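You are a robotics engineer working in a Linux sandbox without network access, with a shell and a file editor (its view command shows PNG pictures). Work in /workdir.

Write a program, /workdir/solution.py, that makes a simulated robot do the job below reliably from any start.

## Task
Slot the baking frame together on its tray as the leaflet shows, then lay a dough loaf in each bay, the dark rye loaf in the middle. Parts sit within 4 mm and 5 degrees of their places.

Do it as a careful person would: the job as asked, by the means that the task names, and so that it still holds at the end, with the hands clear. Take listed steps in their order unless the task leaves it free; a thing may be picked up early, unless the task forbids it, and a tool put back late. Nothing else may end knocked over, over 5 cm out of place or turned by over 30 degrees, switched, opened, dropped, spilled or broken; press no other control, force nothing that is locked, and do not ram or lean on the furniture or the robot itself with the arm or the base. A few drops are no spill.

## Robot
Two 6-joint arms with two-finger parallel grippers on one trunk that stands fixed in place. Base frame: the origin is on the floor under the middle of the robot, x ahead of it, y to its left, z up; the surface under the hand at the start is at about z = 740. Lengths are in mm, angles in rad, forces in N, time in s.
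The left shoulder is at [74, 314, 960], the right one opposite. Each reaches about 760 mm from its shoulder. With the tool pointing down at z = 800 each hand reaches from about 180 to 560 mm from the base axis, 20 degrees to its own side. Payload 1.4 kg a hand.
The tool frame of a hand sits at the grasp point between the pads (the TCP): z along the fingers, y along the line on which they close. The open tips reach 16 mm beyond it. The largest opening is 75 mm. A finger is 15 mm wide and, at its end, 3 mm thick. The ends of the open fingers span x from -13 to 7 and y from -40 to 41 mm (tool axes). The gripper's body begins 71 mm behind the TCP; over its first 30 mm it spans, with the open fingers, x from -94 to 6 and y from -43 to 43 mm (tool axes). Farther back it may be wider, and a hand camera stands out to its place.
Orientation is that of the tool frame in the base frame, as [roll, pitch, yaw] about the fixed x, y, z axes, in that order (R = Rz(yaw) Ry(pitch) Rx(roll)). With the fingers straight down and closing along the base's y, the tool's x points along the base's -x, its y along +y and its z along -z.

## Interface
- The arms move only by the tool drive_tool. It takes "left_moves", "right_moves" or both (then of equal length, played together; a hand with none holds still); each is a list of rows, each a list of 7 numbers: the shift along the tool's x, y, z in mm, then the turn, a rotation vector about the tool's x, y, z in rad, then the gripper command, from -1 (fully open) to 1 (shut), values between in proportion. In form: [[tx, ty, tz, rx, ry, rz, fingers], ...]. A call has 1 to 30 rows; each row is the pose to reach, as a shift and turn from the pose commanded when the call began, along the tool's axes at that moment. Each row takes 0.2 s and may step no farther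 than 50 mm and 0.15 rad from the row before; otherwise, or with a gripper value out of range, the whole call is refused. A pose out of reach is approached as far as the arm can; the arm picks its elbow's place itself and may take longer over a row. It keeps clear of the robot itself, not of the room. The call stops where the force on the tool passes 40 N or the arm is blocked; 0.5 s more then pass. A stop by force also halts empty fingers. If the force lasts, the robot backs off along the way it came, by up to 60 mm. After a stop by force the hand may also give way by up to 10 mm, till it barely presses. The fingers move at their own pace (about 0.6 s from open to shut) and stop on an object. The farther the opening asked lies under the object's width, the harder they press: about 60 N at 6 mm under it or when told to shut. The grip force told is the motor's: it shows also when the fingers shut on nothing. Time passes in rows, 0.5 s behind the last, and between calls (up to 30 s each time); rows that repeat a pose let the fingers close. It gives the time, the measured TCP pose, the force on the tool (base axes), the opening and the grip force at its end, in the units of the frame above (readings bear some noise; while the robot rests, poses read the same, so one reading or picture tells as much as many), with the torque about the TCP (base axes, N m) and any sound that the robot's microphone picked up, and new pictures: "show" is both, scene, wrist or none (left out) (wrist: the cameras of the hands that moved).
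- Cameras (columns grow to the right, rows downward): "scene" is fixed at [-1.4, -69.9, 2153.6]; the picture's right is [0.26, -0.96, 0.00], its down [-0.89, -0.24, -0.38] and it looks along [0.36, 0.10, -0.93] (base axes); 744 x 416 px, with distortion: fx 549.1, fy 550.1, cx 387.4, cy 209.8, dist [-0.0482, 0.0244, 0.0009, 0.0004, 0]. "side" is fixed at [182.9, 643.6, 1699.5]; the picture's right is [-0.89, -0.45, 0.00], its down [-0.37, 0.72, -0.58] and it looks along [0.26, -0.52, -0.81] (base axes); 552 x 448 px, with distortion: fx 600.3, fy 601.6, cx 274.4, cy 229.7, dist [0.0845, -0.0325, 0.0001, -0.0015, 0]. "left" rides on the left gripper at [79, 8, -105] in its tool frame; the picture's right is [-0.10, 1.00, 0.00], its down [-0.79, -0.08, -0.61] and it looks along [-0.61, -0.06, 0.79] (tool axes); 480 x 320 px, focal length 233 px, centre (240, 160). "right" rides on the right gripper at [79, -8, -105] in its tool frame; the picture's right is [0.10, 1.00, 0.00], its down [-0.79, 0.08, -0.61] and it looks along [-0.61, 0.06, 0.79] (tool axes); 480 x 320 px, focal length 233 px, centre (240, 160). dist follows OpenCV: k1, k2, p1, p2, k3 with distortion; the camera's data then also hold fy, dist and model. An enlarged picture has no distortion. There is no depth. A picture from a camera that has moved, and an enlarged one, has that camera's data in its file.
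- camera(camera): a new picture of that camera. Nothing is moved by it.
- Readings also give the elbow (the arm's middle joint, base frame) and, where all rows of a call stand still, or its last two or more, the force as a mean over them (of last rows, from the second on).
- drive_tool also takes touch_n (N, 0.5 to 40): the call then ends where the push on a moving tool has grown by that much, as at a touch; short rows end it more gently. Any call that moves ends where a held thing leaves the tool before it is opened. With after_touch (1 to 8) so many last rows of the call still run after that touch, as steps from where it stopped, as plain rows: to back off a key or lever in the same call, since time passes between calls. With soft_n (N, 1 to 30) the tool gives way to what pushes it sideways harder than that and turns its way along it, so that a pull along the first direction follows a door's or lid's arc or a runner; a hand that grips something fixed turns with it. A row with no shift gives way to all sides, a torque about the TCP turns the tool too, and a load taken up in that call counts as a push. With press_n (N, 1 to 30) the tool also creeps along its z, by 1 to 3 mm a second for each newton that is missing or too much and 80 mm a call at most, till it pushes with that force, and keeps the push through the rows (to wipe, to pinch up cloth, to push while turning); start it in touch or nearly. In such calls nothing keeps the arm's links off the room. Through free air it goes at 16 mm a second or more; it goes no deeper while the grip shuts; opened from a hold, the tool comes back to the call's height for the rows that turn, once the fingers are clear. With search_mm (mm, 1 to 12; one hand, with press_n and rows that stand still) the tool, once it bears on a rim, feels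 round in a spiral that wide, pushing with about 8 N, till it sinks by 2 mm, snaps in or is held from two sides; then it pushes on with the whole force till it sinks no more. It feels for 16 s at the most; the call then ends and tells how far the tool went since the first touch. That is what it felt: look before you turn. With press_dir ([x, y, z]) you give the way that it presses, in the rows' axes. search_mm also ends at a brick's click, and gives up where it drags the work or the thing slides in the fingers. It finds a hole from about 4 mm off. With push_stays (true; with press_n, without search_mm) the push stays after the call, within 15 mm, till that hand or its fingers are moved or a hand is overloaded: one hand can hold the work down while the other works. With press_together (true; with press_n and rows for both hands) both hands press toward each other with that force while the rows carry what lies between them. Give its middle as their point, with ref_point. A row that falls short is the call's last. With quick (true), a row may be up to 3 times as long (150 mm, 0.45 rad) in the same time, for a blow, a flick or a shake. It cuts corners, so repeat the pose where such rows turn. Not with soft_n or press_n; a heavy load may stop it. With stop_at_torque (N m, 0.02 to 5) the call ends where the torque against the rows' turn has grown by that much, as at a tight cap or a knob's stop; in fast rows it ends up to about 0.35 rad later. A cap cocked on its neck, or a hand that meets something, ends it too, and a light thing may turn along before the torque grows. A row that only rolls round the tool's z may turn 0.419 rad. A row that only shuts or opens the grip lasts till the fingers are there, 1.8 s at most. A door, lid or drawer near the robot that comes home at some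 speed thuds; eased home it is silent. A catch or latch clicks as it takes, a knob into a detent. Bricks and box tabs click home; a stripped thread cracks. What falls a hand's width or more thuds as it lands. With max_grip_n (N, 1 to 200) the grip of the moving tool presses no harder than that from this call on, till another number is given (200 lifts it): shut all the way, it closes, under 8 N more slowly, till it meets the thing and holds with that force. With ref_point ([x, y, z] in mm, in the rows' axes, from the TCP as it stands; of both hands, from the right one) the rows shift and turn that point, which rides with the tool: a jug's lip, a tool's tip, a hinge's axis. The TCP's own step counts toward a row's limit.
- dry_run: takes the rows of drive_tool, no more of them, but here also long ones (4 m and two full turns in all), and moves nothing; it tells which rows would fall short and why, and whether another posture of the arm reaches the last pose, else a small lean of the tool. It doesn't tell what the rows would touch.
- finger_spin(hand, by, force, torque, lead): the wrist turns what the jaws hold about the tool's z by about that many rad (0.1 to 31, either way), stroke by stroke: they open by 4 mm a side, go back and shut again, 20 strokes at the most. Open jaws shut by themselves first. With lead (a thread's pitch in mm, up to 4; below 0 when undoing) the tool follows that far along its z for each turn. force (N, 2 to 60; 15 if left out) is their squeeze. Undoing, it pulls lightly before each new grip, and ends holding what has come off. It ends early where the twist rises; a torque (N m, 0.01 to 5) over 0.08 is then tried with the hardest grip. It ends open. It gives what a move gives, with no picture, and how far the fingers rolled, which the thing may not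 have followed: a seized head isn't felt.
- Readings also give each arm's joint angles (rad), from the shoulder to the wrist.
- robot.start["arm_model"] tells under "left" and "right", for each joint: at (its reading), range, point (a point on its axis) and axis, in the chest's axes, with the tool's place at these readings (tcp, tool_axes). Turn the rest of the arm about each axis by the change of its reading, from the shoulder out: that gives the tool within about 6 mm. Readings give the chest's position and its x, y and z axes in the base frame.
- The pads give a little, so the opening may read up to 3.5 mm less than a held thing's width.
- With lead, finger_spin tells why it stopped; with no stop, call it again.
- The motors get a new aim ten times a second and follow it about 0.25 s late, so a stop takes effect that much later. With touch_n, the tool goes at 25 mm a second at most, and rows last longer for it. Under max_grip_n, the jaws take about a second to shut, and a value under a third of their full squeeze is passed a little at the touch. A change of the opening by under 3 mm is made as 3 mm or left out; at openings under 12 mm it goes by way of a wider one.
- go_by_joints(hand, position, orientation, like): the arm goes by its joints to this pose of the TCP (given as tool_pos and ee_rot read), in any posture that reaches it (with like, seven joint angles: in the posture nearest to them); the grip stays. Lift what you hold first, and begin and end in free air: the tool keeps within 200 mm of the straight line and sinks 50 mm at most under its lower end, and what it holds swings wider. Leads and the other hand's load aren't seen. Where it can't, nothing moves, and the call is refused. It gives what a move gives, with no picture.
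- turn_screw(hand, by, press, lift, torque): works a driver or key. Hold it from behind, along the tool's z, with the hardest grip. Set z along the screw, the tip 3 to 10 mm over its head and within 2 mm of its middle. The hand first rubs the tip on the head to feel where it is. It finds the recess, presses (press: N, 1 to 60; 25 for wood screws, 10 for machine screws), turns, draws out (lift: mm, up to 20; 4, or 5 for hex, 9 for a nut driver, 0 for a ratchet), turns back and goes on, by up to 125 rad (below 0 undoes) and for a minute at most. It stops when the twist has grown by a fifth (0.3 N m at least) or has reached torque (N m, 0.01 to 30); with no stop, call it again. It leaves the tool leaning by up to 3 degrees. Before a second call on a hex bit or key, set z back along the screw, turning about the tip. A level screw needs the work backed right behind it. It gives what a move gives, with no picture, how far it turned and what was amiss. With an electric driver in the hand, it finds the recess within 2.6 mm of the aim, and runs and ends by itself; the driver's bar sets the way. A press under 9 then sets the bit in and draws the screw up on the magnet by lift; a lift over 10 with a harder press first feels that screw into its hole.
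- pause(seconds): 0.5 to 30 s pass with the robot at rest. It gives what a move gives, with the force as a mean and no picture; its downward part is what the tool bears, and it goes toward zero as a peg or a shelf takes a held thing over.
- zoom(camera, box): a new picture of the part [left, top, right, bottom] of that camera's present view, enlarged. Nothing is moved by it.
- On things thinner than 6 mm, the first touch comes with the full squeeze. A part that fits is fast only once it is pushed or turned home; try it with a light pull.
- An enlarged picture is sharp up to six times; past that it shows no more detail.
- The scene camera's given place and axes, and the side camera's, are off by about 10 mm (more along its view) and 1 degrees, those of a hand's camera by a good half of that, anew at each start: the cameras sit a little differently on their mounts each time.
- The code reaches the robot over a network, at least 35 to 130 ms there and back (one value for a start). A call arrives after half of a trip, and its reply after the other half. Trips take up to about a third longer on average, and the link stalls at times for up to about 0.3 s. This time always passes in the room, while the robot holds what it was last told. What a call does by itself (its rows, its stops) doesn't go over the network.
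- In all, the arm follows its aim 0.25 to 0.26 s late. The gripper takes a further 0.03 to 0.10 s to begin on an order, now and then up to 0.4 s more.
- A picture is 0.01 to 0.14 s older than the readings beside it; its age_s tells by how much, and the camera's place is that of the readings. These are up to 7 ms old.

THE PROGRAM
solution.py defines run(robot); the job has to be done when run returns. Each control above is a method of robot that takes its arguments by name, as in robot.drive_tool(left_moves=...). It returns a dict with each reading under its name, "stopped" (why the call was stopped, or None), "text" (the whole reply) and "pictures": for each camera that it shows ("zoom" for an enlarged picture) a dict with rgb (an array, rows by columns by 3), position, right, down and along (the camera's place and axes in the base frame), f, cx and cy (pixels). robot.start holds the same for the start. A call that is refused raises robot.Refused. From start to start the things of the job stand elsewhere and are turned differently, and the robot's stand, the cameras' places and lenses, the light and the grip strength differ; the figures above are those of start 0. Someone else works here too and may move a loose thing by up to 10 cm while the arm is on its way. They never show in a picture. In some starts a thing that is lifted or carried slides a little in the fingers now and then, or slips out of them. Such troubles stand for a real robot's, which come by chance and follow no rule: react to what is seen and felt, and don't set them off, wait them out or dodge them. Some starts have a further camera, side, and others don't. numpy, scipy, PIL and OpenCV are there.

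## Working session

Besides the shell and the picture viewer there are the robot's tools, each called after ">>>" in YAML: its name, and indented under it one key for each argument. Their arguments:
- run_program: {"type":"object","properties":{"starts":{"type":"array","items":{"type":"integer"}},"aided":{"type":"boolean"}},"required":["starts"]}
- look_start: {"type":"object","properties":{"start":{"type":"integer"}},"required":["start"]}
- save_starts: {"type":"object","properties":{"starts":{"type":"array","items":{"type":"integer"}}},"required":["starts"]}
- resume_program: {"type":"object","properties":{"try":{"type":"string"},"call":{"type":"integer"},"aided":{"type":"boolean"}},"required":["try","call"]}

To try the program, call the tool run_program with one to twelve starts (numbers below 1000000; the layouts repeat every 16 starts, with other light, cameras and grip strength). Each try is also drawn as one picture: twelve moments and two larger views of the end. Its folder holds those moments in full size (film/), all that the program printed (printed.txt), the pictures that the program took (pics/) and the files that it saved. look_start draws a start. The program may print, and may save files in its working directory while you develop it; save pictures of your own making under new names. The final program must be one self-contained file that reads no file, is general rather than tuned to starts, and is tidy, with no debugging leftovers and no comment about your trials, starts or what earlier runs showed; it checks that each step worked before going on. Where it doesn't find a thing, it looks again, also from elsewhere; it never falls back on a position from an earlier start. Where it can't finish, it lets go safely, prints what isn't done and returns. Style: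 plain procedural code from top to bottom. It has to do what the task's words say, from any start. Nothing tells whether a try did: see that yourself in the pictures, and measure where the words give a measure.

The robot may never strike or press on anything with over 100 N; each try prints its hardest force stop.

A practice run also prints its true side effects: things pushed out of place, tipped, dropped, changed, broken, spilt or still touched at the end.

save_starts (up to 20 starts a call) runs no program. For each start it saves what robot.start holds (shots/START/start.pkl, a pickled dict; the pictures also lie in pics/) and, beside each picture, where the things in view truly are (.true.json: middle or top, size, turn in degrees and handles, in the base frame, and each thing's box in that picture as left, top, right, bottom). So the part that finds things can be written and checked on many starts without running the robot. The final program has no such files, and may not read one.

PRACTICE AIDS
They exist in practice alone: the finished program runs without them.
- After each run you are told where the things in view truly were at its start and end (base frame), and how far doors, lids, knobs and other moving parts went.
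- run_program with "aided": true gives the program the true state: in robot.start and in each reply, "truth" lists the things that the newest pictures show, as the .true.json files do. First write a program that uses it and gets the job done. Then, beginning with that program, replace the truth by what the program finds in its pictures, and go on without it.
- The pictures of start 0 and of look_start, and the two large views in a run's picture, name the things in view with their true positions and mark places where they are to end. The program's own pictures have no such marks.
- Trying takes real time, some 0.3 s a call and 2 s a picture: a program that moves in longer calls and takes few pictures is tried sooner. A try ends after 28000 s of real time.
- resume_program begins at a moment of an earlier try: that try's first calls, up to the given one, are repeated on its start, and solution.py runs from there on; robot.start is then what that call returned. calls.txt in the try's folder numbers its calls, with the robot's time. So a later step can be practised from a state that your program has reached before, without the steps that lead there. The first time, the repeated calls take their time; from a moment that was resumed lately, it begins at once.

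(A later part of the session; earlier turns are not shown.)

```bash
cd /workdir && cat dev/p4.py; cat dev/ed.py
```

```text
# ---------------------------------------------------------------- arm motion

def raised(T, height):
    return frame(UP * height) @ T


def backed(tool, height):
    """The tool drawn back along its fingers till it is that much higher."""
    return tool @ frame(UP * height / min(tool[2, 2], -0.5))


def tool_pose(x, y, z, heading, tilt=0.0, lean=0.0):
    """The tool pointing down, its camera behind; tilt swings the tips ahead, lean to the left."""
    return frame((x, y, z), turn(UP * heading) @ turn((lean, 0, 0)) @ turn((0, -tilt, 0)) @ TOOL_DOWN)


def take_readings(arm, reply):
    angles = read_angles(arm, reply)
    arm["error_cov"][TOOL_ERROR, TOOL_ERROR] += spread(0.4, 0.08) * min(1, 0.1 + 3 * abs(angles - arm["angles"]).max())
    arm["way"] = np.where(abs(angles - arm["angles"]) > 0.002, np.sign(angles - arm["angles"]), arm["way"])
    arm.update(angles=angles, width=reply[arm["hand"] + "_grip_width"])
    expect_tool(arm)
    NOTE(arm, reply)  #DEV


def anchor(world, arm):
    """Commands the pose that the arm has, so that the rows which follow start from a known command."""
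    T = links(arm, arm["angles"])[0]
    try:
        reply = world["robot"].go_by_joints(hand=arm["hand"], position=T[:3, 3].tolist(),
                                            orientation=Rotation.from_matrix(T[:3, :3]).as_euler("xyz").tolist(),
                                            like=np.insert(arm["angles"] * arm["signs"] + SQUARE, 2, 0).tolist())
    except world["robot"].Refused:
        return
    arm.update(command=arm["angles"], anchored=True)
    take_readings(arm, reply)


def drive(world, arm, moves, **options):
    """One call of drive_tool. Tells whether it ran to its end; if not, both arms forget their commands."""
    reply = world["robot"].drive_tool(**{arm["hand"] + "_moves": moves}, **options)
    take_readings(arm, reply)
    if reply["stopped"]: SAY("STOPPED " + reply["stopped"][:75])  #DEV
    if "out of reach" in reply["text"]: SAY("SHORT " + reply["text"].split("out of reach")[1][36:].split("\n")[0])  #DEV
    trailing = abs(arm["command"] - arm["angles"]).max()
    if not reply["stopped"] and "out of reach" not in reply["text"] and trailing < 0.12:
        return True
    for halted in world["arms"]:
        take_readings(halted, reply)
        halted.update(command=halted["angles"], anchored=False)
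    return False


def send(world, arm, commands):
    """Drives through a list of joint commands. Tells whether the arm went through all of them."""
    rows = [arm["command"]]
    for command in commands:
        step = step_between(links(arm, rows[-1])[0], links(arm, command)[0])
        count = 1 + int(max(np.linalg.norm(step[:3]) / 40, np.linalg.norm(step[3:]) / 0.12))
        rows += list(np.linspace(rows[-1], command, count + 1)[1:])
    fingers = float(1 - 2 * arm["opening"] / OPEN)
    for first in range(1, len(rows), 30):
        origin, batch = links(arm, arm["command"])[0], rows[first:first + 30]
        arm["command"] = batch[-1]
        if not drive(world, arm, [[*step_between(origin, links(arm, c)[0]).tolist(), fingers] for c in batch]):
            return False
    return True


def lead(arm, angles, way):
    """The command that brings the joints, turning that way, to these angles against friction and weight."""
    T, points, axes = links(arm, angles)
    extra = abs(joint_loads(T, points, axes)) - USUAL_LOAD
    command = angles + arm["sag"] + SAG_GROWTH * extra + way * (arm["band"] + BAND_GROWTH * extra)
    if arm["held"]:
        command -= WEIGHT[arm["held"]["kind"]] * levers(apply(T, key_points(arm).mean(0)), points, axes) / STIFFNESS
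    return np.clip(command, arm["limits"][:, 0] + 0.005, arm["limits"][:, 1] - 0.005)


def follow(world, arm, path, free=True):
    """Goes through a list of joint angles. Where the way is free, it learns how far the joints trail."""
    first = last = arm["angles"]
    way, commands = np.zeros(6), []
    for angles in path:
        way = np.where(abs(angles - last) > 1e-4, np.sign(angles - last), way)
        if not commands:
            commands.append(lead(arm, last, 0.8 * way))
        commands.append(lead(arm, angles, way))
        last = angles
    done = send(world, arm, commands + commands[-1:] * 2)
    if done and free and abs(last - arm["angles"]).max() < 0.025:
        short = np.clip(last - arm["angles"], -0.01, 0.01)
        short *= np.where(abs(arm["angles"] - first) < 0.002, 0.5, 0.25)
        arm["band"] = np.clip(arm["band"] + short * way, 0.4 * DEAD_BAND, 1.8 * DEAD_BAND)
        arm["sag"] = np.clip(arm["sag"] + short * abs(way), SAG - DEAD_BAND, SAG + DEAD_BAND)
    return done


def eased(length, pace):
    """Shares of a way of that length, row by row, with a gentle start and end."""
    t = np.linspace(0, 1, 2 + int(1.5 * length / pace))[1:]
    return t * t * (3 - 2 * t)


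def nearest_angles(arm, pose):
    """Like angles_for, but a pose at the limit of the arm's reach is moved toward the shoulder or away from it."""
    angles, room = angles_for(arm, pose)
    if room > 0.04:
        return angles, room
    outward = unit((pose[:3, 3] - foot(arm)) * (1, 1, 0))
    read = pose @ inverse(true_pose(arm, angles)) @ links(arm, angles)[0]
    angles, rooms = solve_angles(arm, np.array([frame(d * outward) for d in sorted(range(-50, 51), key=abs)]) @ read)
    best = np.minimum(rooms, 0.04).argmax()
    return angles[best], rooms[best]


def slide(world, arm, pose, pace=12, free=True):
    """Moves the tool to the pose in a straight line."""
    start = true_pose(arm, arm["angles"])
    step = step_between(start, pose)
    length = max(np.linalg.norm(step[:3]), 250 * np.linalg.norm(step[3:]))
    path = [nearest_angles(arm, nudge(start, share * step))[0] for share in eased(length, pace)]
    return follow(world, arm, path, free)


def dip(world, arm, pose):
    """Lowers the held thing's foot a little way with the elbow at rest, whose jerks would throw it off its line."""
    T, points, axes = links(arm, arm["angles"])
    point = arm["held"]["T"][:3, 3]
    rates = joint_rates(frame(apply(T, point)), points, axes) * np.outer((1, 1, 1, 20, 20, 20), (1, 1, 0, 1, 1, 1))
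    shift = apply(pose, point) - apply(arm["tool"]["T"], point)
    step = np.linalg.pinv(rates)[:, :3] @ shift
    return follow(world, arm, [arm["angles"] + share * step for share in eased(np.linalg.norm(shift), 4)], free=False)


def key_points(arm, scale=1.0):
    """In the tool's axes, the corners of what it holds, scaled about its middle, or else of its fingertips."""
    if not arm["held"]:
        return box((-20, 7), (-arm["opening"] / 2, arm["opening"] / 2), (-10, 16))
    points = corners(arm["held"], arm["held"]["T"])
    return points.mean(0) + scale * (points - points.mean(0))


def aim_points(arm):
    """The points by which the tool is steered. A loaf's place matters more than its turn."""
    return key_points(arm, 0.5 if arm["held"] and is_loaf(arm["held"]) else 1.0)


def miss(arm, pose, upward=0.3):
    """How far the aim points are from where this pose has them; upward is the weight of their height."""
    points = aim_points(arm)
    return np.linalg.norm((apply(pose, points) - apply(arm["tool"]["T"], points)) * (1, 1, upward), axis=1).max()


def settle(world, arm, pose, within, upward=0.3, tries=7, free=True):
    """Nudges joints until the readings put the tool at the pose. The big joints move in jerks, so they are spared.

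    Tells whether it is near the pose; from farther off it doesn't try, as something must be in the way.
    """
    choices = np.array(list(itertools.product((0, 1), repeat=6)))[1:]
    for attempt in range(tries):
        expect_tool(arm)
        if not within * (1 + 0.12 * attempt) < miss(arm, pose, upward) < 10:
            break
        T, points, axes = links(arm, arm["angles"])
        keys = aim_points(arm)
        rates = (np.cross(axes, apply(T, keys)[:, None] - points) * (1, 1, upward)).swapaxes(1, 2).reshape(-1, 6)
        wanted = ((apply(pose, keys) - apply(arm["tool"]["T"], keys)) * (1, 1, upward)).ravel()
        steps = np.array([np.linalg.solve(A.T @ A + 900 * np.eye(6), A.T @ wanted) for A in rates * choices[:, None]])
        costs = np.sum((steps @ rates.T - wanted) ** 2, 1) + choices @ np.sum((rates * STEP_SCATTER) ** 2, 0)
        if not follow(world, arm, [arm["angles"] + steps[costs.argmin()]], free):
            return False
    return miss(arm, pose, upward) < 10


def work_top(world):
    return max([FRAME_TOP] + [corners(t)[:, 2].max() for t in world["things"] if not t["parent"]])


def hand_points(arm, pose):
    """The corners of the hand and its load."""
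    return apply(pose, np.vstack([key_points(arm), gripper_blocks(arm["width"]).reshape(-1, 3), HAND_CAMERA]))


def over_beam(arm, pose):
    """How far the hand's points lie behind the beam's front, within its ends and under its top."""
    x, y, z = apply(inverse(beam(arm)["T"]), hand_points(arm, pose)).T
    front, end, top = corners(beam(arm), np.eye(4)).max(0)
    return front - x, end - abs(y), top - z


def keep_clear(world, arm, pose):
    """The pose, moved so that the hand and its load pass over the work and round the arm's foot and the beam."""
    pose = raised(pose, max(0, work_top(world) + (48 if arm["held"] else 28) - hand_points(arm, pose)[:, 2].min()))
    outward = unit((pose[:3, 3] - foot(arm)) * (1, 1, 0))
    ahead, aside = np.array([outward, np.cross(UP, outward)]) @ (hand_points(arm, pose) - foot(arm)).T
    pose = frame(outward * max(0, ((95 - ahead) * ramp(abs(aside), 110, 50)).max())) @ pose
    behind, within, under = over_beam(arm, pose)
    push = (behind + 22) * ramp(within, -45, -20) * ramp(under, -55, -30)
    return frame((max(0, push.max()), 0, 0)) @ pose


def rise(world, arm):
    """Lifts the hand and its load clear of the work, after drawing them from under the beam. Tells whether it did."""
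    behind, within, under = over_beam(arm, arm["tool"]["T"])
    caught = (behind > -6) & (within > -6) & (under > 0)
    if caught.any():
        ways = [(behind[caught].max() + 14, 0, 7), (0, SIDE[arm["hand"]] * (within[caught].max() + 14), 7)]
        outside = frame(min(ways, key=np.linalg.norm)) @ arm["tool"]["T"]
        if not slide(world, arm, outside, 5, free=False) and arm["held"]:
            return False
    pose = arm["tool"]["T"]
    for _ in range(3):
        short = (keep_clear(world, arm, arm["tool"]["T"]) - arm["tool"]["T"])[:3, 3]
        if np.linalg.norm(short) < 9:
            return True
        pose = frame(short) @ pose
        if not slide(world, arm, pose, free=False):
            if arm["held"]:
                return False
            pose = arm["tool"]["T"]
    return miss(arm, keep_clear(world, arm, arm["tool"]["T"]), 1) < 22


def travel(world, arm, pose, opening=None):
    """Rises and goes across to the pose, or to above it, with the fingers taking a new opening."""
    for _ in range(1 if arm["held"] else 3):
        if not rise(world, arm):
            return False
        if not arm["anchored"]:
            anchor(world, arm)
        arm["opening"] = opening or arm["opening"]
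        first, last = arm["angles"], nearest_angles(arm, keep_clear(world, arm, pose))[0]
        start, end = true_pose(arm, first)[:3, 3], true_pose(arm, last)[:3, 3]
        path = []
        for share in eased(max(np.linalg.norm(end - start), 250 * abs(last - first).max()), 32):
            curved = true_pose(arm, first + share * (last - first))
            straight = frame(start + share * (end - start), curved[:3, :3])
            angles, room = nearest_angles(arm, keep_clear(world, arm, straight))
            path.append(angles if room > 0 else nearest_angles(arm, keep_clear(world, arm, curved))[0])
        if follow(world, arm, path):
            return True
    return False


def set_fingers(world, arm, *openings, **options):
    """Takes the fingers through these openings with the arm at rest."""
    moves = []
    for before, opening in zip((arm["width"],) + openings, openings):
        moves += [[0.0] * 6 + [float(1 - 2 * opening / OPEN)]] * min(7, 3 + int(abs(opening - before) / 8))
    arm["opening"] = openings[-1]
    drive(world, arm, moves, **options)


def park(world, arm):
    """Takes the arm aside, out of the other arm's way and of the fixed cameras' view."""
    side = SIDE[arm["hand"]]
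    pose = tool_pose(170, side * 540, TABLE + 230, side * 40 * DEG)
    if miss(arm, pose) > 40:
        travel(world, arm, pose)
import re
def sub(f,a,b):
    p=f'/workdir/dev/{f}.py';s=open(p).read();assert s.count(a)==1,(f,a,s.count(a));open(p,'w').write(s.replace(a,b))
def func(f,name,new):
    p=f'/workdir/dev/{f}.py';s=open(p).read();m=re.search(r'^def %s\(.*?(?=\n\n\n|\n*\Z)'%name,s,re.S|re.M);assert m,name
    s=s[:m.start()]+new.strip('\n')+s[m.end():];open(p,'w').write(re.sub(r'\n{4,}','\n\n\n',s))
```

```bash
cd /workdir && cat dev/p6.py
```

```text
# ---------------------------------------------------------------- choosing a grip

BOARD_BITE = 15.0
LOAF_SQUEEZE = 5.0  # N; dough keeps a dent from about 7 N on
LOAF_RELEASE = 56.0
LOAF_TIPS = 9.0  # height of the fingertips on a loaf
LOAF_FALL = 15.0  # the fingers stop short in a bay, and the loaf sinks this much at most
FINGER_WAIST = (6, 0, -17)  # up to here the fingers, open round a loaf, fit into a bay
HALF_TURN = upright(0, 0, 0, np.pi)


def gripper_points(width):
    """Points on the edges of the fingers, the palm and the camera, in the tool's axes."""
    blocks = np.vstack([gripper_blocks(width)[:9], [HAND_CAMERA]])
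    edges = np.vstack([blocks[:, :4] * (1 - t) + blocks[:, 4:] * t for t in (0, 0.5, 1)]).reshape(-1, 3)
    return np.vstack([edges, np.linspace(blocks[8, 1], blocks[8, 3], 7)])


def board_grip(shift, tilt, lean):
    """The tool in a board's axes before and after the fingers shut; they swing the board into their own plane."""
    height = HEIGHT - BOARD_BITE
    return dict(take=tool_pose(-shift, 0, height * np.cos(lean) + 7 * abs(np.sin(lean)), 0, tilt, lean),
                held=tool_pose(-shift, 0, height, 0, tilt), opening=THICK / np.cos(lean) + 31 * abs(np.tan(lean)) + 14)


def loaf_grip(shift, tilt, lean, tips=LOAF_TIPS):
    """The tool in a loaf's axes, with the fingertips just under its belly."""
    height = max(tips, 23 * abs(np.sin(lean))) + 16 * np.cos(tilt) * np.cos(lean)
    back = shift + 12 * np.sin(tilt) - 8 * np.sin(lean) ** 2
    pose = tool_pose(-back, (LOAF_SIZE[2] / 2 - height) * np.tan(lean), height, 0, tilt, lean)
    return dict(take=pose, held=pose, opening=60.0 if lean or tilt < -0.5 else 70.0, squeeze=LOAF_SQUEEZE)


def width_share(along):
    """How wide a loaf is that far from its middle, as a share of its width there."""
    return max(0.1, 1 - (abs(along) / 46.5) ** 2.5) ** 0.4


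def end_grip(shift, tilt, lean):
    """A light grip near an end of a loaf, and where the tool is on the loaf once that has swung over in the fingers."""
    swung = loaf_grip(-shift, tilt - np.sign(shift) * 35 * DEG, 0, 12)
    return dict(loaf_grip(shift, tilt, lean, 12), held=swung["held"], opening=58.0, squeeze=3.0)


def flat_grip(shift, tilt, lean):
    """The tool over the middle of a fallen board, with a fingertip on either of its long edges."""
    height = 16 * np.cos(tilt) + 7 * abs(np.sin(tilt)) - THICK / 2
    pose = tool_pose(-shift - 12 * np.sin(tilt), 0, height, 0, tilt, lean)
    return dict(take=pose, held=pose, opening=68.0)


def grip_table(make_grip, shifts, scale, tilts, leans):
    """The ways to take a thing, from either end, and what speaks against each. The first shift is the best."""
    grips = []
    for shift, tilt, lean in itertools.product(shifts, np.array(tilts) * DEG, np.array(leans) * DEG):
        grip = make_grip(shift, tilt, lean)
        grip["points"] = gripper_points(grip["opening"])
        slant = (tilt / 0.35) ** 2 + abs(lean) / 0.07 + 8 * (abs(lean) > 0.7)
        grip["cost"] = ((shift - shifts[0]) / scale) ** 2 + slant
        grips += [grip, dict(grip, take=HALF_TURN @ grip["take"], held=HALF_TURN @ grip["held"])]
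    return {key: np.array([grip[key] for grip in grips]) for key in grips[0]}


TILTS, LEANS = (0, 8, 16, 24, 32, 39, 45, -8, -16, -24, -32, -39), range(-42, 43, 6)
GRIPS = {"long": grip_table(board_grip, (0, 20, -20, 70, 105), 35, TILTS, LEANS),
         "cross": grip_table(board_grip, (20, 5, -15, -35, 40), 35, TILTS, LEANS),
         **dict.fromkeys(LOAVES, grip_table(loaf_grip, (3, -2), 3, TILTS, LEANS))}
END_GRIPS = grip_table(end_grip, (22, -22), 99, TILTS, LEANS)
FORKS = grip_table(lambda *how: dict(loaf_grip(*how), opening=OPEN), (3,), 3, (24, 32, 39, 45), range(-18, 19, 6))
FLAT_GRIPS = {"long": grip_table(flat_grip, (-20, 20, -70, 70, 105), 60, TILTS, (0, -6, 6)),
              "cross": grip_table(flat_grip, (-36, 42, -20, 20), 60, TILTS, (0, -6, 6))}


def pick(grips, which):
    return {key: values[which] for key, values in grips.items()}


def leans_far(grips):
    return abs(grips["take"][..., 2, 1]) > 0.25


def stance(thing, slight=0.1):
    """The pose in which a thing is taken. A loaf's roll, and a slight pitch, show too little to go by them."""
    T = thing["T"]
    if not is_loaf(thing):
        return T
    pitch = -np.arcsin(T[2, 0]) * (abs(T[2, 0]) > slight)
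    return frame(middle(thing), turn(UP * yaw_of(T)) @ turn((0, pitch, 0))) @ frame(-UP * LOAF_SIZE[2] / 2)


def pose_costs(world, arm, thing, poses, points, least_room=0.07, lift=30):
    """What speaks against each tool pose: little room for the joints, there or that much higher, and things near."""
    read = inverse(stand(arm)) @ poses
    room = np.minimum(solve_angles(arm, read)[1], solve_angles(arm, raised(read, lift))[1] + 0.02)
    costs = np.where(room > least_room, 4 * ramp(room, 0.25, 0.07) ** 2, np.inf)
    which = np.flatnonzero(room > least_room)
    poses, points = poses[which], np.broadcast_to(points, (len(poses),) + points.shape[-2:])[which]
    cloud = points @ poses[:, :3, :3].swapaxes(1, 2) + poses[:, None, :3, 3]
    back = poses[:, None, :3, 2] / poses[:, None, 2:3, 2]
    heights = cloud[..., 2] - floor_at(world, cloud) + 7 * (points[..., 2] > 10)
    gaps = [np.maximum(heights, np.where(is_loaf(thing) & (points[..., 2] > 0), -2, -np.inf))]
    gaps += [np.linalg.norm((cloud + 30 * back - foot(arm))[..., :2], axis=-1) - 75]
    gaps += [distance_to(t, cloud) for t in others_than(world, thing)
             if t["kind"] != "tray" and distance_to(t, poses[:, :3, 3]).min(initial=999) < 160]
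    gap = np.min(gaps, (0, 2), initial=99)
    costs[which] += np.where(gap > -3, 3 * (np.maximum(0, 7 - gap) / 5) ** 2, np.inf)
    gap = np.min([distance_to(beam(arm), cloud + height * back) for height in (0, 25, 50)], (0, 2), initial=99)
    costs[which] += np.where(gap > 11, 25 * ramp(gap, 25, 11), np.inf)
    return costs


def swing_cost(thing, start, goal):
    return (np.linalg.norm(step_between(start, goal)[3:]) * thing["shape"]["size"][0] / 250) ** 2


def grips_for(thing, snug):
    """A snug goal leaves the fingers just their own room, so the tool may not lean there, nor tilt far."""
    grips = GRIPS[thing["kind"]]
    tilt, lean = -np.arcsin(grips["take"][:, 2, :2].T) / DEG
    plain = (abs(tilt) < 25) & (abs(lean) < 1) & (tilt > (-17 if is_loaf(thing) else -25))
    return pick(grips, plain) if snug else grips


def ways_to_take(world, thing, start, grips):
    """For each hand, the best grips by which it can take the thing at start. Those like one that failed cost more."""
    poses, ways = start @ grips["take"], []
    for arm in world["arms"]:
        costs = grips["cost"] + pose_costs(world, arm, thing, poses, grips["points"])
        for pose in arm["failed"]:
            costs += 7 * np.exp(-np.sum(((poses - pose) / (0.35, 0.35, 0.35, 40)) ** 2, (1, 2)))
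        which = np.argsort(costs)[:min(120, np.isfinite(costs).sum())]
        if len(which):
            ways.append((arm, dict(pick(grips, which), cost=costs[which])))
    return ways


def plan_move(world, thing, start, goal, snug=False, ways=None):
    """The cheapest way for one hand to take the thing at start and put it at goal; its cost is infinite without one."""
    opened = gripper_points(20 if snug else thing["shape"]["size"][1] + 12)
    best = dict(cost=np.inf)
    for arm, grips in ways_to_take(world, thing, start, grips_for(thing, snug)) if ways is None else ways:
        for end in (np.eye(4), HALF_TURN):
            costs = pose_costs(world, arm, thing, raised(goal, 3) @ end @ grips["held"], opened, lift=62)
            costs += grips["cost"] + swing_cost(thing, start, goal @ end)
            if goal[2, 3] > FRAME_TOP - 5:
                costs += np.where(abs(grips["held"][:, 2, 1]) < 0.01, 12, np.inf)
            if costs.min() < best["cost"]:
                best = dict(pick(grips, costs.argmin()), arm=arm, thing=thing, end=end, cost=costs.min())
    return best


def plan_direct(world, things, goal, snug):
    return min((plan_move(world, thing, stance(thing), goal, snug) for thing in things), key=lambda p: p["cost"])


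def free_spots(world, thing, run_out=6):
    """Poses at which the thing can be set down on the table or the plank, within the ground that is known to bear."""
    length, width, _ = thing["shape"]["size"]
    footprint = box(np.linspace(-1, 1, 15) * (length / 2 + run_out), np.linspace(-1, 1, 5) * (width / 2 + 10), (8,))
    spots = np.array([upright(x, y, 0, k * np.pi / 8) for x, y in GRID[::12, ::12].reshape(-1, 2) for k in range(8)])
    points = footprint @ spots[:, :3, :3].swapaxes(1, 2) + spots[:, None, :3, 3]
    floors = floor_at(world, points)
    spots[:, 2, 3] = floors.max(1)
    points[..., 2] += floors
    free = (world["ground"].find_simplex(points[..., :2]) >= 0) & (floors == floors[:, :1])
    for other in others_than(world, thing):
        free &= distance_to(other, points) > 6
    return list(np.random.default_rng(0).permutation(spots[free.all(1)])[:400])


def crossings(world):
    """Poses at which a loaf can rest for a moment on the frame, where two of its boards cross."""
    return [place_on_tray(world, "long", 0.93 * y) @ upright(0.97 * x, 0, HEIGHT, yaw)
            for y in SLOTS["cross"] for x in SLOTS["long"] for yaw in np.arange(4) * np.pi / 4]


def plan_detour(world, things, goal, snug, further=1):
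    """A move of one of the things to a spot from which it can go on to the goal with a new grip or the other hand."""
    spots = free_spots(world, things[0]) + (crossings(world) if snug else [])
    plain = grips_for(things[0], True)
    onward = [plan_move(world, things[0], spot, goal, snug, ways_to_take(world, things[0], spot, plain))["cost"]
              for spot in spots]
    best = dict(cost=np.inf)
    for thing in things:
        ways = ways_to_take(world, thing, stance(thing), grips_for(thing, False))
        least = min([grips["cost"][0] for _, grips in ways], default=np.inf)
        for k in np.argsort(onward):
            if least + onward[k] < best["cost"] - 1:
                plan = plan_move(world, thing, stance(thing), spots[k], ways=ways)
                plan["cost"] += onward[k] + np.linalg.norm((spots[k] - thing["T"])[:3, 3]) / 150
                best = min(best, dict(plan, spot=spots[k]), key=lambda p: p["cost"])
    if best["cost"] == np.inf and further and min(onward, default=np.inf) < np.inf:
        return plan_detour(world, things, spots[np.argmin(onward)], False, further - 1)
    return best


def plan_aside(world, loaf, grips, run_out):
    """How a hand can take a loaf by one of these grips, and the free strip on which it can lay it down."""
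    ways = ways_to_take(world, loaf, stance(loaf), grips)
    best = dict(cost=np.inf)
    for spot in free_spots(world, loaf, run_out):
        plan = plan_move(world, loaf, stance(loaf), spot, ways=ways)
        plan["cost"] += np.linalg.norm(spot[:3, 3] - middle(loaf)) / 80
        best = min(best, dict(plan, spot=spot), key=lambda p: p["cost"])
    return best


def plan_swivel(world, arm, loaf):
    """The steps by which open fingers, set askew round a loaf, turn it on the spot till it points at the arm."""
    lying, outward = stance(loaf), middle(loaf) - foot(arm)
    off = (np.arctan2(outward[1], outward[0]) - yaw_of(lying) + np.pi / 2) % np.pi - np.pi / 2
    steps = []
    for angle in np.sign(off) * np.arange(30 * DEG, abs(off) + 30 * DEG, 15 * DEG):
        poses = upright(*lying[:3, 3], yaw_of(lying) + angle) @ FORKS["take"]
        costs = FORKS["cost"] + pose_costs(world, arm, loaf, poses, FORKS["points"], 0.05)
        if costs.min() == np.inf:
            break
        steps.append(dict(pick(dict(FORKS, take=inverse(lying) @ poses), costs.argmin()), arm=arm, thing=loaf))
        steps[-1]["note"] = desc(dict(pick(FORKS, costs.argmin()), arm=arm, cost=costs.min()))  #DEV
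    return steps


def bay_grips(loaf):
    """The shallow grips for which a bay leaves room."""
    tips = FRAME_TOP - 33 - stance(loaf)[2, 3]
    return grip_table(lambda *how: dict(loaf_grip(*how, tips), opening=LOAF_RELEASE), (0,), 3, (0, 8, 16, -8), (0,))


def takeover_costs(world, taker, board, poses, givers, least_room):
    """What speaks against each plain grip on a board in the air: by the giver's pose on it, by its pose, by grip."""
    grips = grips_for(board, True)
    clouds = grips["points"] @ grips["take"][:, :3, :3].swapaxes(1, 2) + grips["take"][:, None, :3, 3]
    gaps = np.array([KDTree(apply(T, gripper_points(HEIGHT + 10))).query(clouds)[0].min(1) for T in givers])
    costs = [pose_costs(world, taker, board, T @ grips["take"], grips["points"], least_room, 70) for T in poses]
    return np.where(gaps > 25, 8 * ramp(gaps, 50, 25), np.inf)[:, None] + costs + grips["cost"]


def plan_handover(world, board):
    """How one hand can take a fallen board and hold it up aslant, so that the other can take it by its upper edge."""
    face = -np.sign(board["T"][2, 1])
    lying = frame(UP * HEIGHT / 2, turn((face * np.pi / 2, 0, 0)))
    flat = FLAT_GRIPS[board["kind"]]
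    flat = dict(flat, take=lying @ flat["take"], held=lying @ flat["held"])
    aslant = np.array([upright(x, y, work_top(world) + 60, yaw) @ frame(R=turn((-face * np.pi / 4, 0, 0)))
                       for x, y, yaw in box((340, 400, 460), (0, -90, 90), np.arange(16) * np.pi / 8)])
    best = dict(cost=np.inf)
    for giver, grips in ways_to_take(world, board, board["T"], flat):
        taker, grips = next(arm for arm in world["arms"] if arm is not giver), pick(grips, slice(20))
        poses = aslant[aslant[:, 1, 2] * SIDE[taker["hand"]] > 0.4]
        costs = np.sort(takeover_costs(world, taker, board, poses, grips["held"], 0.15))[..., :3].mean(2)
        for row, held, points, cost in zip(costs, grips["held"], grips["points"], grips["cost"]):
            row += cost + pose_costs(world, giver, board, poses @ held, points, 0.12, 70)
        if costs.min() < best["cost"]:
            how, where = np.unravel_index(costs.argmin(), costs.shape)
            best = dict(pick(grips, how), arm=giver, taker=taker, thing=board, pose=poses[where], cost=costs.min())
    return best
```

```bash
cd /workdir && cat solution.py | head -60; ls runs | tail -30; cat dev/dbg.py; cat dev/p3.py | sed -n 1,80p
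```

```text
def rows(*ws):
    return [[0.0]*6+[1-2*w/75] for w in ws]
def run(robot):
    T = [0]
    def call(moves, **k):
        r = robot.drive_tool(right_moves=moves, **k); d = r["time_s"]-T[0]; T[0] = r["time_s"]
        return r["right_grip_width"], r["right_grip_force"], d, "%.1f/%.1f" % (r["right_grip_width"], r["right_grip_force"]) + ("!" if r["stopped"] else "")
    out = []
    for k in range(130):
        call(rows(70, 70, 70, 70))
        w, f, d, s = call(rows(*[42]*6), max_grip_n=5.0)
        if w < 42.7 or f < 3 or f > 7.6 or d > 3.7 or "!" in s:
            s += "(%.1fs)>" % d + call(rows(42, 42, 42))[3] + ">" + call(rows(42, 42, 42))[3]
        else: s = "%.0f" % w
        out.append(s)
    print(" ".join(out))
    g = 1-2*42/75
    for k in range(4):
        call(rows(70, 70, 70, 70))
        call([[0, 0, -z, 0, 0, 0, -0.86] for z in (4, 8, 8)])
        print(call(rows(*[42]*6))[3], call([[0, 0, -z, 0, 0, 0, g] for z in (3, 6, 9, 9)])[3], call([[0, 0, z, 0, 0, 0, g] for z in (3, 6, 9, 9)])[3])
    call(rows(70, 70, 70, 70))
043_start1009
043_start1010
043_start1011
043_start1012
043_start1013
043_start1014
043_start1015
043_start1016
043_start1017
043_start1018
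043_start1019
044_start1014
044_start1018
045_start1014
046_start1018
047_start1018
048_start1018
049_start1018
050_start1018
051_start1018
052_start1018
053_start1018
054_start1018
055_start1018
056_start1018
057_start1018
058_start1018
059_start1018
060_start1018
061_start1018
import pickle,sys,time
np.set_printoptions(suppress=True,linewidth=200,precision=2)
LAST={}
def DEBUG(views,matches): LAST['v']=views; LAST['m']=matches
def draw(view,matches=None,k=2):
    im=cv2.resize(np.clip(view['image'],0,255).astype(np.uint8)[:,:,::-1],None,fx=k,fy=k,interpolation=cv2.INTER_CUBIC).copy()
    for s,t,c in (matches if matches is not None else LAST['m']):
        if s['view'] is not view: continue
        p=(pixel_rates(s,[])[0]+.5)*k-.5
        for a,m,cc,o in zip(p,s['miss'],c,s['outline']):
            col=((0,255,0) if o else (255,255,0)) if cc>.2 and abs(m)<1.3 else ((0,0,255) if o else (255,0,255))
            cv2.circle(im,(int(round(a[0]*16)),int(round(a[1]*16))),12,col,-1,cv2.LINE_AA,4)
    return im
def sheet(ims,cols,path,w=None):
    if w: ims=[cv2.resize(i,(w,int(i.shape[0]*w/i.shape[1])),interpolation=cv2.INTER_AREA) for i in ims]
    H=max(i.shape[0] for i in ims);W=max(i.shape[1] for i in ims);rows=(len(ims)+cols-1)//cols
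    o=np.zeros((rows*H,cols*W,3),np.uint8)
    for k,i in enumerate(ims): o[k//cols*H:k//cols*H+i.shape[0],k%cols*W:k%cols*W+i.shape[1]]=i if i.ndim==3 else i[...,None]
    cv2.imwrite(path,o)
def fmt(T): return '(%.1f %.1f %.1f) yaw %.2f tilt %.1f %.1f'%(*T[:3,3],yaw_of(T)/DEG,T[2,0]/DEG,T[2,1]/DEG)
def fs(s): return '[%.1f %.1f %.1f | %.2f %.2f %.2f]'%(*s[:3],*(np.array(s[3:])/DEG))
CAND=[]
def desc(p):
    if p['cost']==np.inf: return 'X'
    T=p['take'];e=T[0,0]<0;T=T if e else HALF_TURN@T;a=Rotation.from_matrix(T[:3,:3]@TOOL_DOWN).as_euler('ZXY',degrees=True)
    return '%s%.0f(u%.0f t%.0f%s%s)'%(p['arm']['hand'][0].upper(),p['cost'],-T[0,3],-a[2],' l%.0f'%a[1] if abs(a[1])>1 else '',' s' if abs(a[0])>1 else '')

DEV=dict(n=0,calls=0,truth=None,t=0,log=None,moves=[],looks=[])
def SAY(t):
    if DEV['log']: DEV['log'].write('c%d %s\n'%(DEV['calls'],t));DEV['log'].flush()
def NOTE(arm,reply):
    DEV['moves'].append(dict(c=DEV['calls'],h=arm['hand'],cmd=arm['command'],q=arm['angles'],w=arm['width'],f=reply[arm['hand']+'_contact_force'],band=arm['band'],sag=arm['sag'],T=arm['tool']['T']))
    for k in reply:
        if 'sound' in k and reply[k]: SAY('SOUND '+str(reply[k]))
def LOOKED(world,arm,views,moved):
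    if not DEV['log'] or not views: return
    DEV['n']+=1;sheet([draw(v,k=1) for v in views],3,'l%03d.jpg'%DEV['calls'])
    t='  look '+' '.join('%d/%d'%(v['found'],v['shown']) for v in views)
    if arm: t+=' %s d%s'%(arm['hand'][0],fs(step_between(true_pose(arm,arm['angles']),arm['tool']['T'])))
    t+=''.join(' %s:%.2f'%(m['kind'][0],m['matched']) for m in moved)
    SAY(t)
    DEV['looks'].append(dict(c=DEV['calls'],truth=DEV['truth'],things=[(m['kind'],placed(m),m['parent'] is not None) for m in world['things']],cams=[placed(v['camera']) for v in views],gains=[v['camera'].get('gains',np.ones(3)) for v in views],screens=[np.array(v['screens'],np.float32) for v in views],tool=arm and arm['tool']['T']))
class Spy:
    def __init__(s,r): s.r=r;s.start=r.start;s.Refused=r.Refused
    def __getattr__(s,n):
        def f(**k):
            DEV['calls']+=1;r=getattr(s.r,n)(**k);DEV['t']=r.get('time_s',DEV['t'])
            if r.get('truth') and (n=='zoom' and k['camera']=='scene'): DEV['truth']=r['truth']
            return r
        return f
if 'run' in globals():
    _run=run
    def run(robot):
        DEV['log']=open('log.txt','w');t=time.time()
        try: _run(Spy(robot))
        finally: pickle.dump((DEV['moves'],DEV['looks']),open('log.pkl','wb'));print('calls',DEV['calls'],'real %.0f'%(time.time()-t))

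def SHOT(arm):
    p=apply(arm['tool']['T'],(0,0,20))+box((-110,110),(-110,110),(-60,60));vs=fixed_views(DEV['w'],p)+[hand_view(DEV['w'],arm)]
    sheet([draw(v,[],k=1) for v in vs],3,'s%03d.jpg'%DEV['calls'],400);SAY('shot w%.1f %s'%(arm['width'],fmt(arm['tool']['T'])));return True


# ---------------------------------------------------------------- arm kinematics

JOINTS = [0, 1, 3, 4, 5, 6]
SQUARE = np.array([0, 0, 1, 1, 1, 0]) * np.pi / 2
AXES = np.eye(3)[[2, 1, 1, 1, 0, 2]]
TOOL_DOWN = np.diag([-1.0, 1.0, -1.0])

# How the joints trail their command at the usual load (N m), and how that grows with each N m beyond it.
USUAL_LOAD = np.array([0.0, 9.8, 4.6, 0.4, 0.07, 0.0])
DEAD_BAND = np.array([5.5, 24.0, 13.0, 10.0, 11.0, 9.5]) * 1e-3
BAND_GROWTH = np.array([0.0, 3.8, 1.0, 5.0, 15.0, 0.0]) * 1e-3
SAG = np.array([0.0, -2.5, -3.5, 0.0, 0.0, 0.0]) * 1e-3
SAG_GROWTH = np.array([0.0, -2.1, -1.2, 0.0, 0.0, 0.0]) * 1e-3
STIFFNESS = np.array([80.0, 80.0, 80.0, 10.0, 10.0, 10.0])
STEP_SCATTER = np.array([1.0, 3.5, 4.0, 1.6, 1.6, 2.0]) * 1e-3


def about(axis, point, angle):
    R = turn(axis * angle)
    return frame(point - R @ point, R)


def arm_geometry(start, hand):
    """The arm in its square posture (upper arm up, forearm ahead, tool down), from which its angles are counted."""
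    model = start["arm_model"][hand]
    T, points, signs = np.eye(4), [], []
    for j, square, usual in zip(JOINTS, SQUARE, AXES):
        axis, point = unit(np.array(model["axis"][j], float)), np.array(model["point"][j], float)
        points.append(apply(T, point))
        signs.append(np.sign(usual @ T[:3, :3] @ axis))
        T = T @ about(axis, point, square - model["at"][j])
    points, signs = np.array(points), np.array(signs)
    limits = np.sort((np.array(model["range"])[JOINTS] - SQUARE[:, None]) * signs[:, None], 1)
    chest = frame(start["chest position"], Rotation.from_matrix(np.array(start["chest axes"]).T).as_matrix())
    return dict(hand=hand, points=points, signs=signs, limits=limits, chest=chest,
                square_tool=frame(apply(T, model["tcp"]), TOOL_DOWN))


def links(arm, angles):
    """The tool's pose, and a point and the direction of each joint's axis."""
    T, points, axes = arm["chest"], [], []
    for axis, point, angle in zip(AXES, arm["points"], angles):
        points.append(apply(T, point))
        axes.append(T[:3, :3] @ axis)
        T = T @ about(axis, point, angle)
    return T @ arm["square_tool"], np.array(points), np.array(axes)


def joint_rates(T, points, axes):
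    """How the tool shifts and turns, in its own axes, with a turn about each axis."""
    return np.vstack([(np.cross(axes, T[:3, 3] - points) @ T[:3, :3]).T, (axes @ T[:3, :3]).T])


def levers(at, points, axes):
    """The torque about each joint, in N m, of one newton that hangs at that point."""
    return np.sum(np.cross(UP, at - points) * axes, 1) / 1000


def joint_loads(T, points, axes):
    """The torque of the arm's own weight about each joint, in N m."""
    weights = [(1, 10, points[1:3].mean(0)), (2, 10, points[2:4].mean(0)), (3, 4, points[4]),
               (5, 9, apply(T, (-35, 0, -110)))]
    return sum(weight * levers(at, points, axes) * (np.arange(6) <= link) for link, weight, at in weights)


def solve_angles(arm, poses):
    """Joint angles for one or many tool poses, and the room left to a joint's limit or a stretched elbow."""
    T = inverse(arm["chest"]) @ poses
    base, shoulder, elbow, wrist, knuckle, roll = arm["points"]
    centre = apply(inverse(arm["square_tool"]), (roll[0], roll[1], knuckle[2]))
    W = T[..., :3, :3] @ centre + T[..., :3, 3] - base
    swing = np.arctan2(W[..., 1], W[..., 0])
    ahead = np.stack([np.cos(swing), np.sin(swing), 0 * swing], -1)
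    aside = np.cross(UP, ahead)
    x, y, z = (T[..., :3, k] for k in range(3))
    pitch = np.arctan2(-np.sum(z * ahead, -1), -z[..., 2])
    sway = np.arcsin(np.clip(np.sum(z * aside, -1), -1, 1))
    spin = np.arctan2(-np.sum(x * aside, -1), np.sum(y * aside, -1))
```

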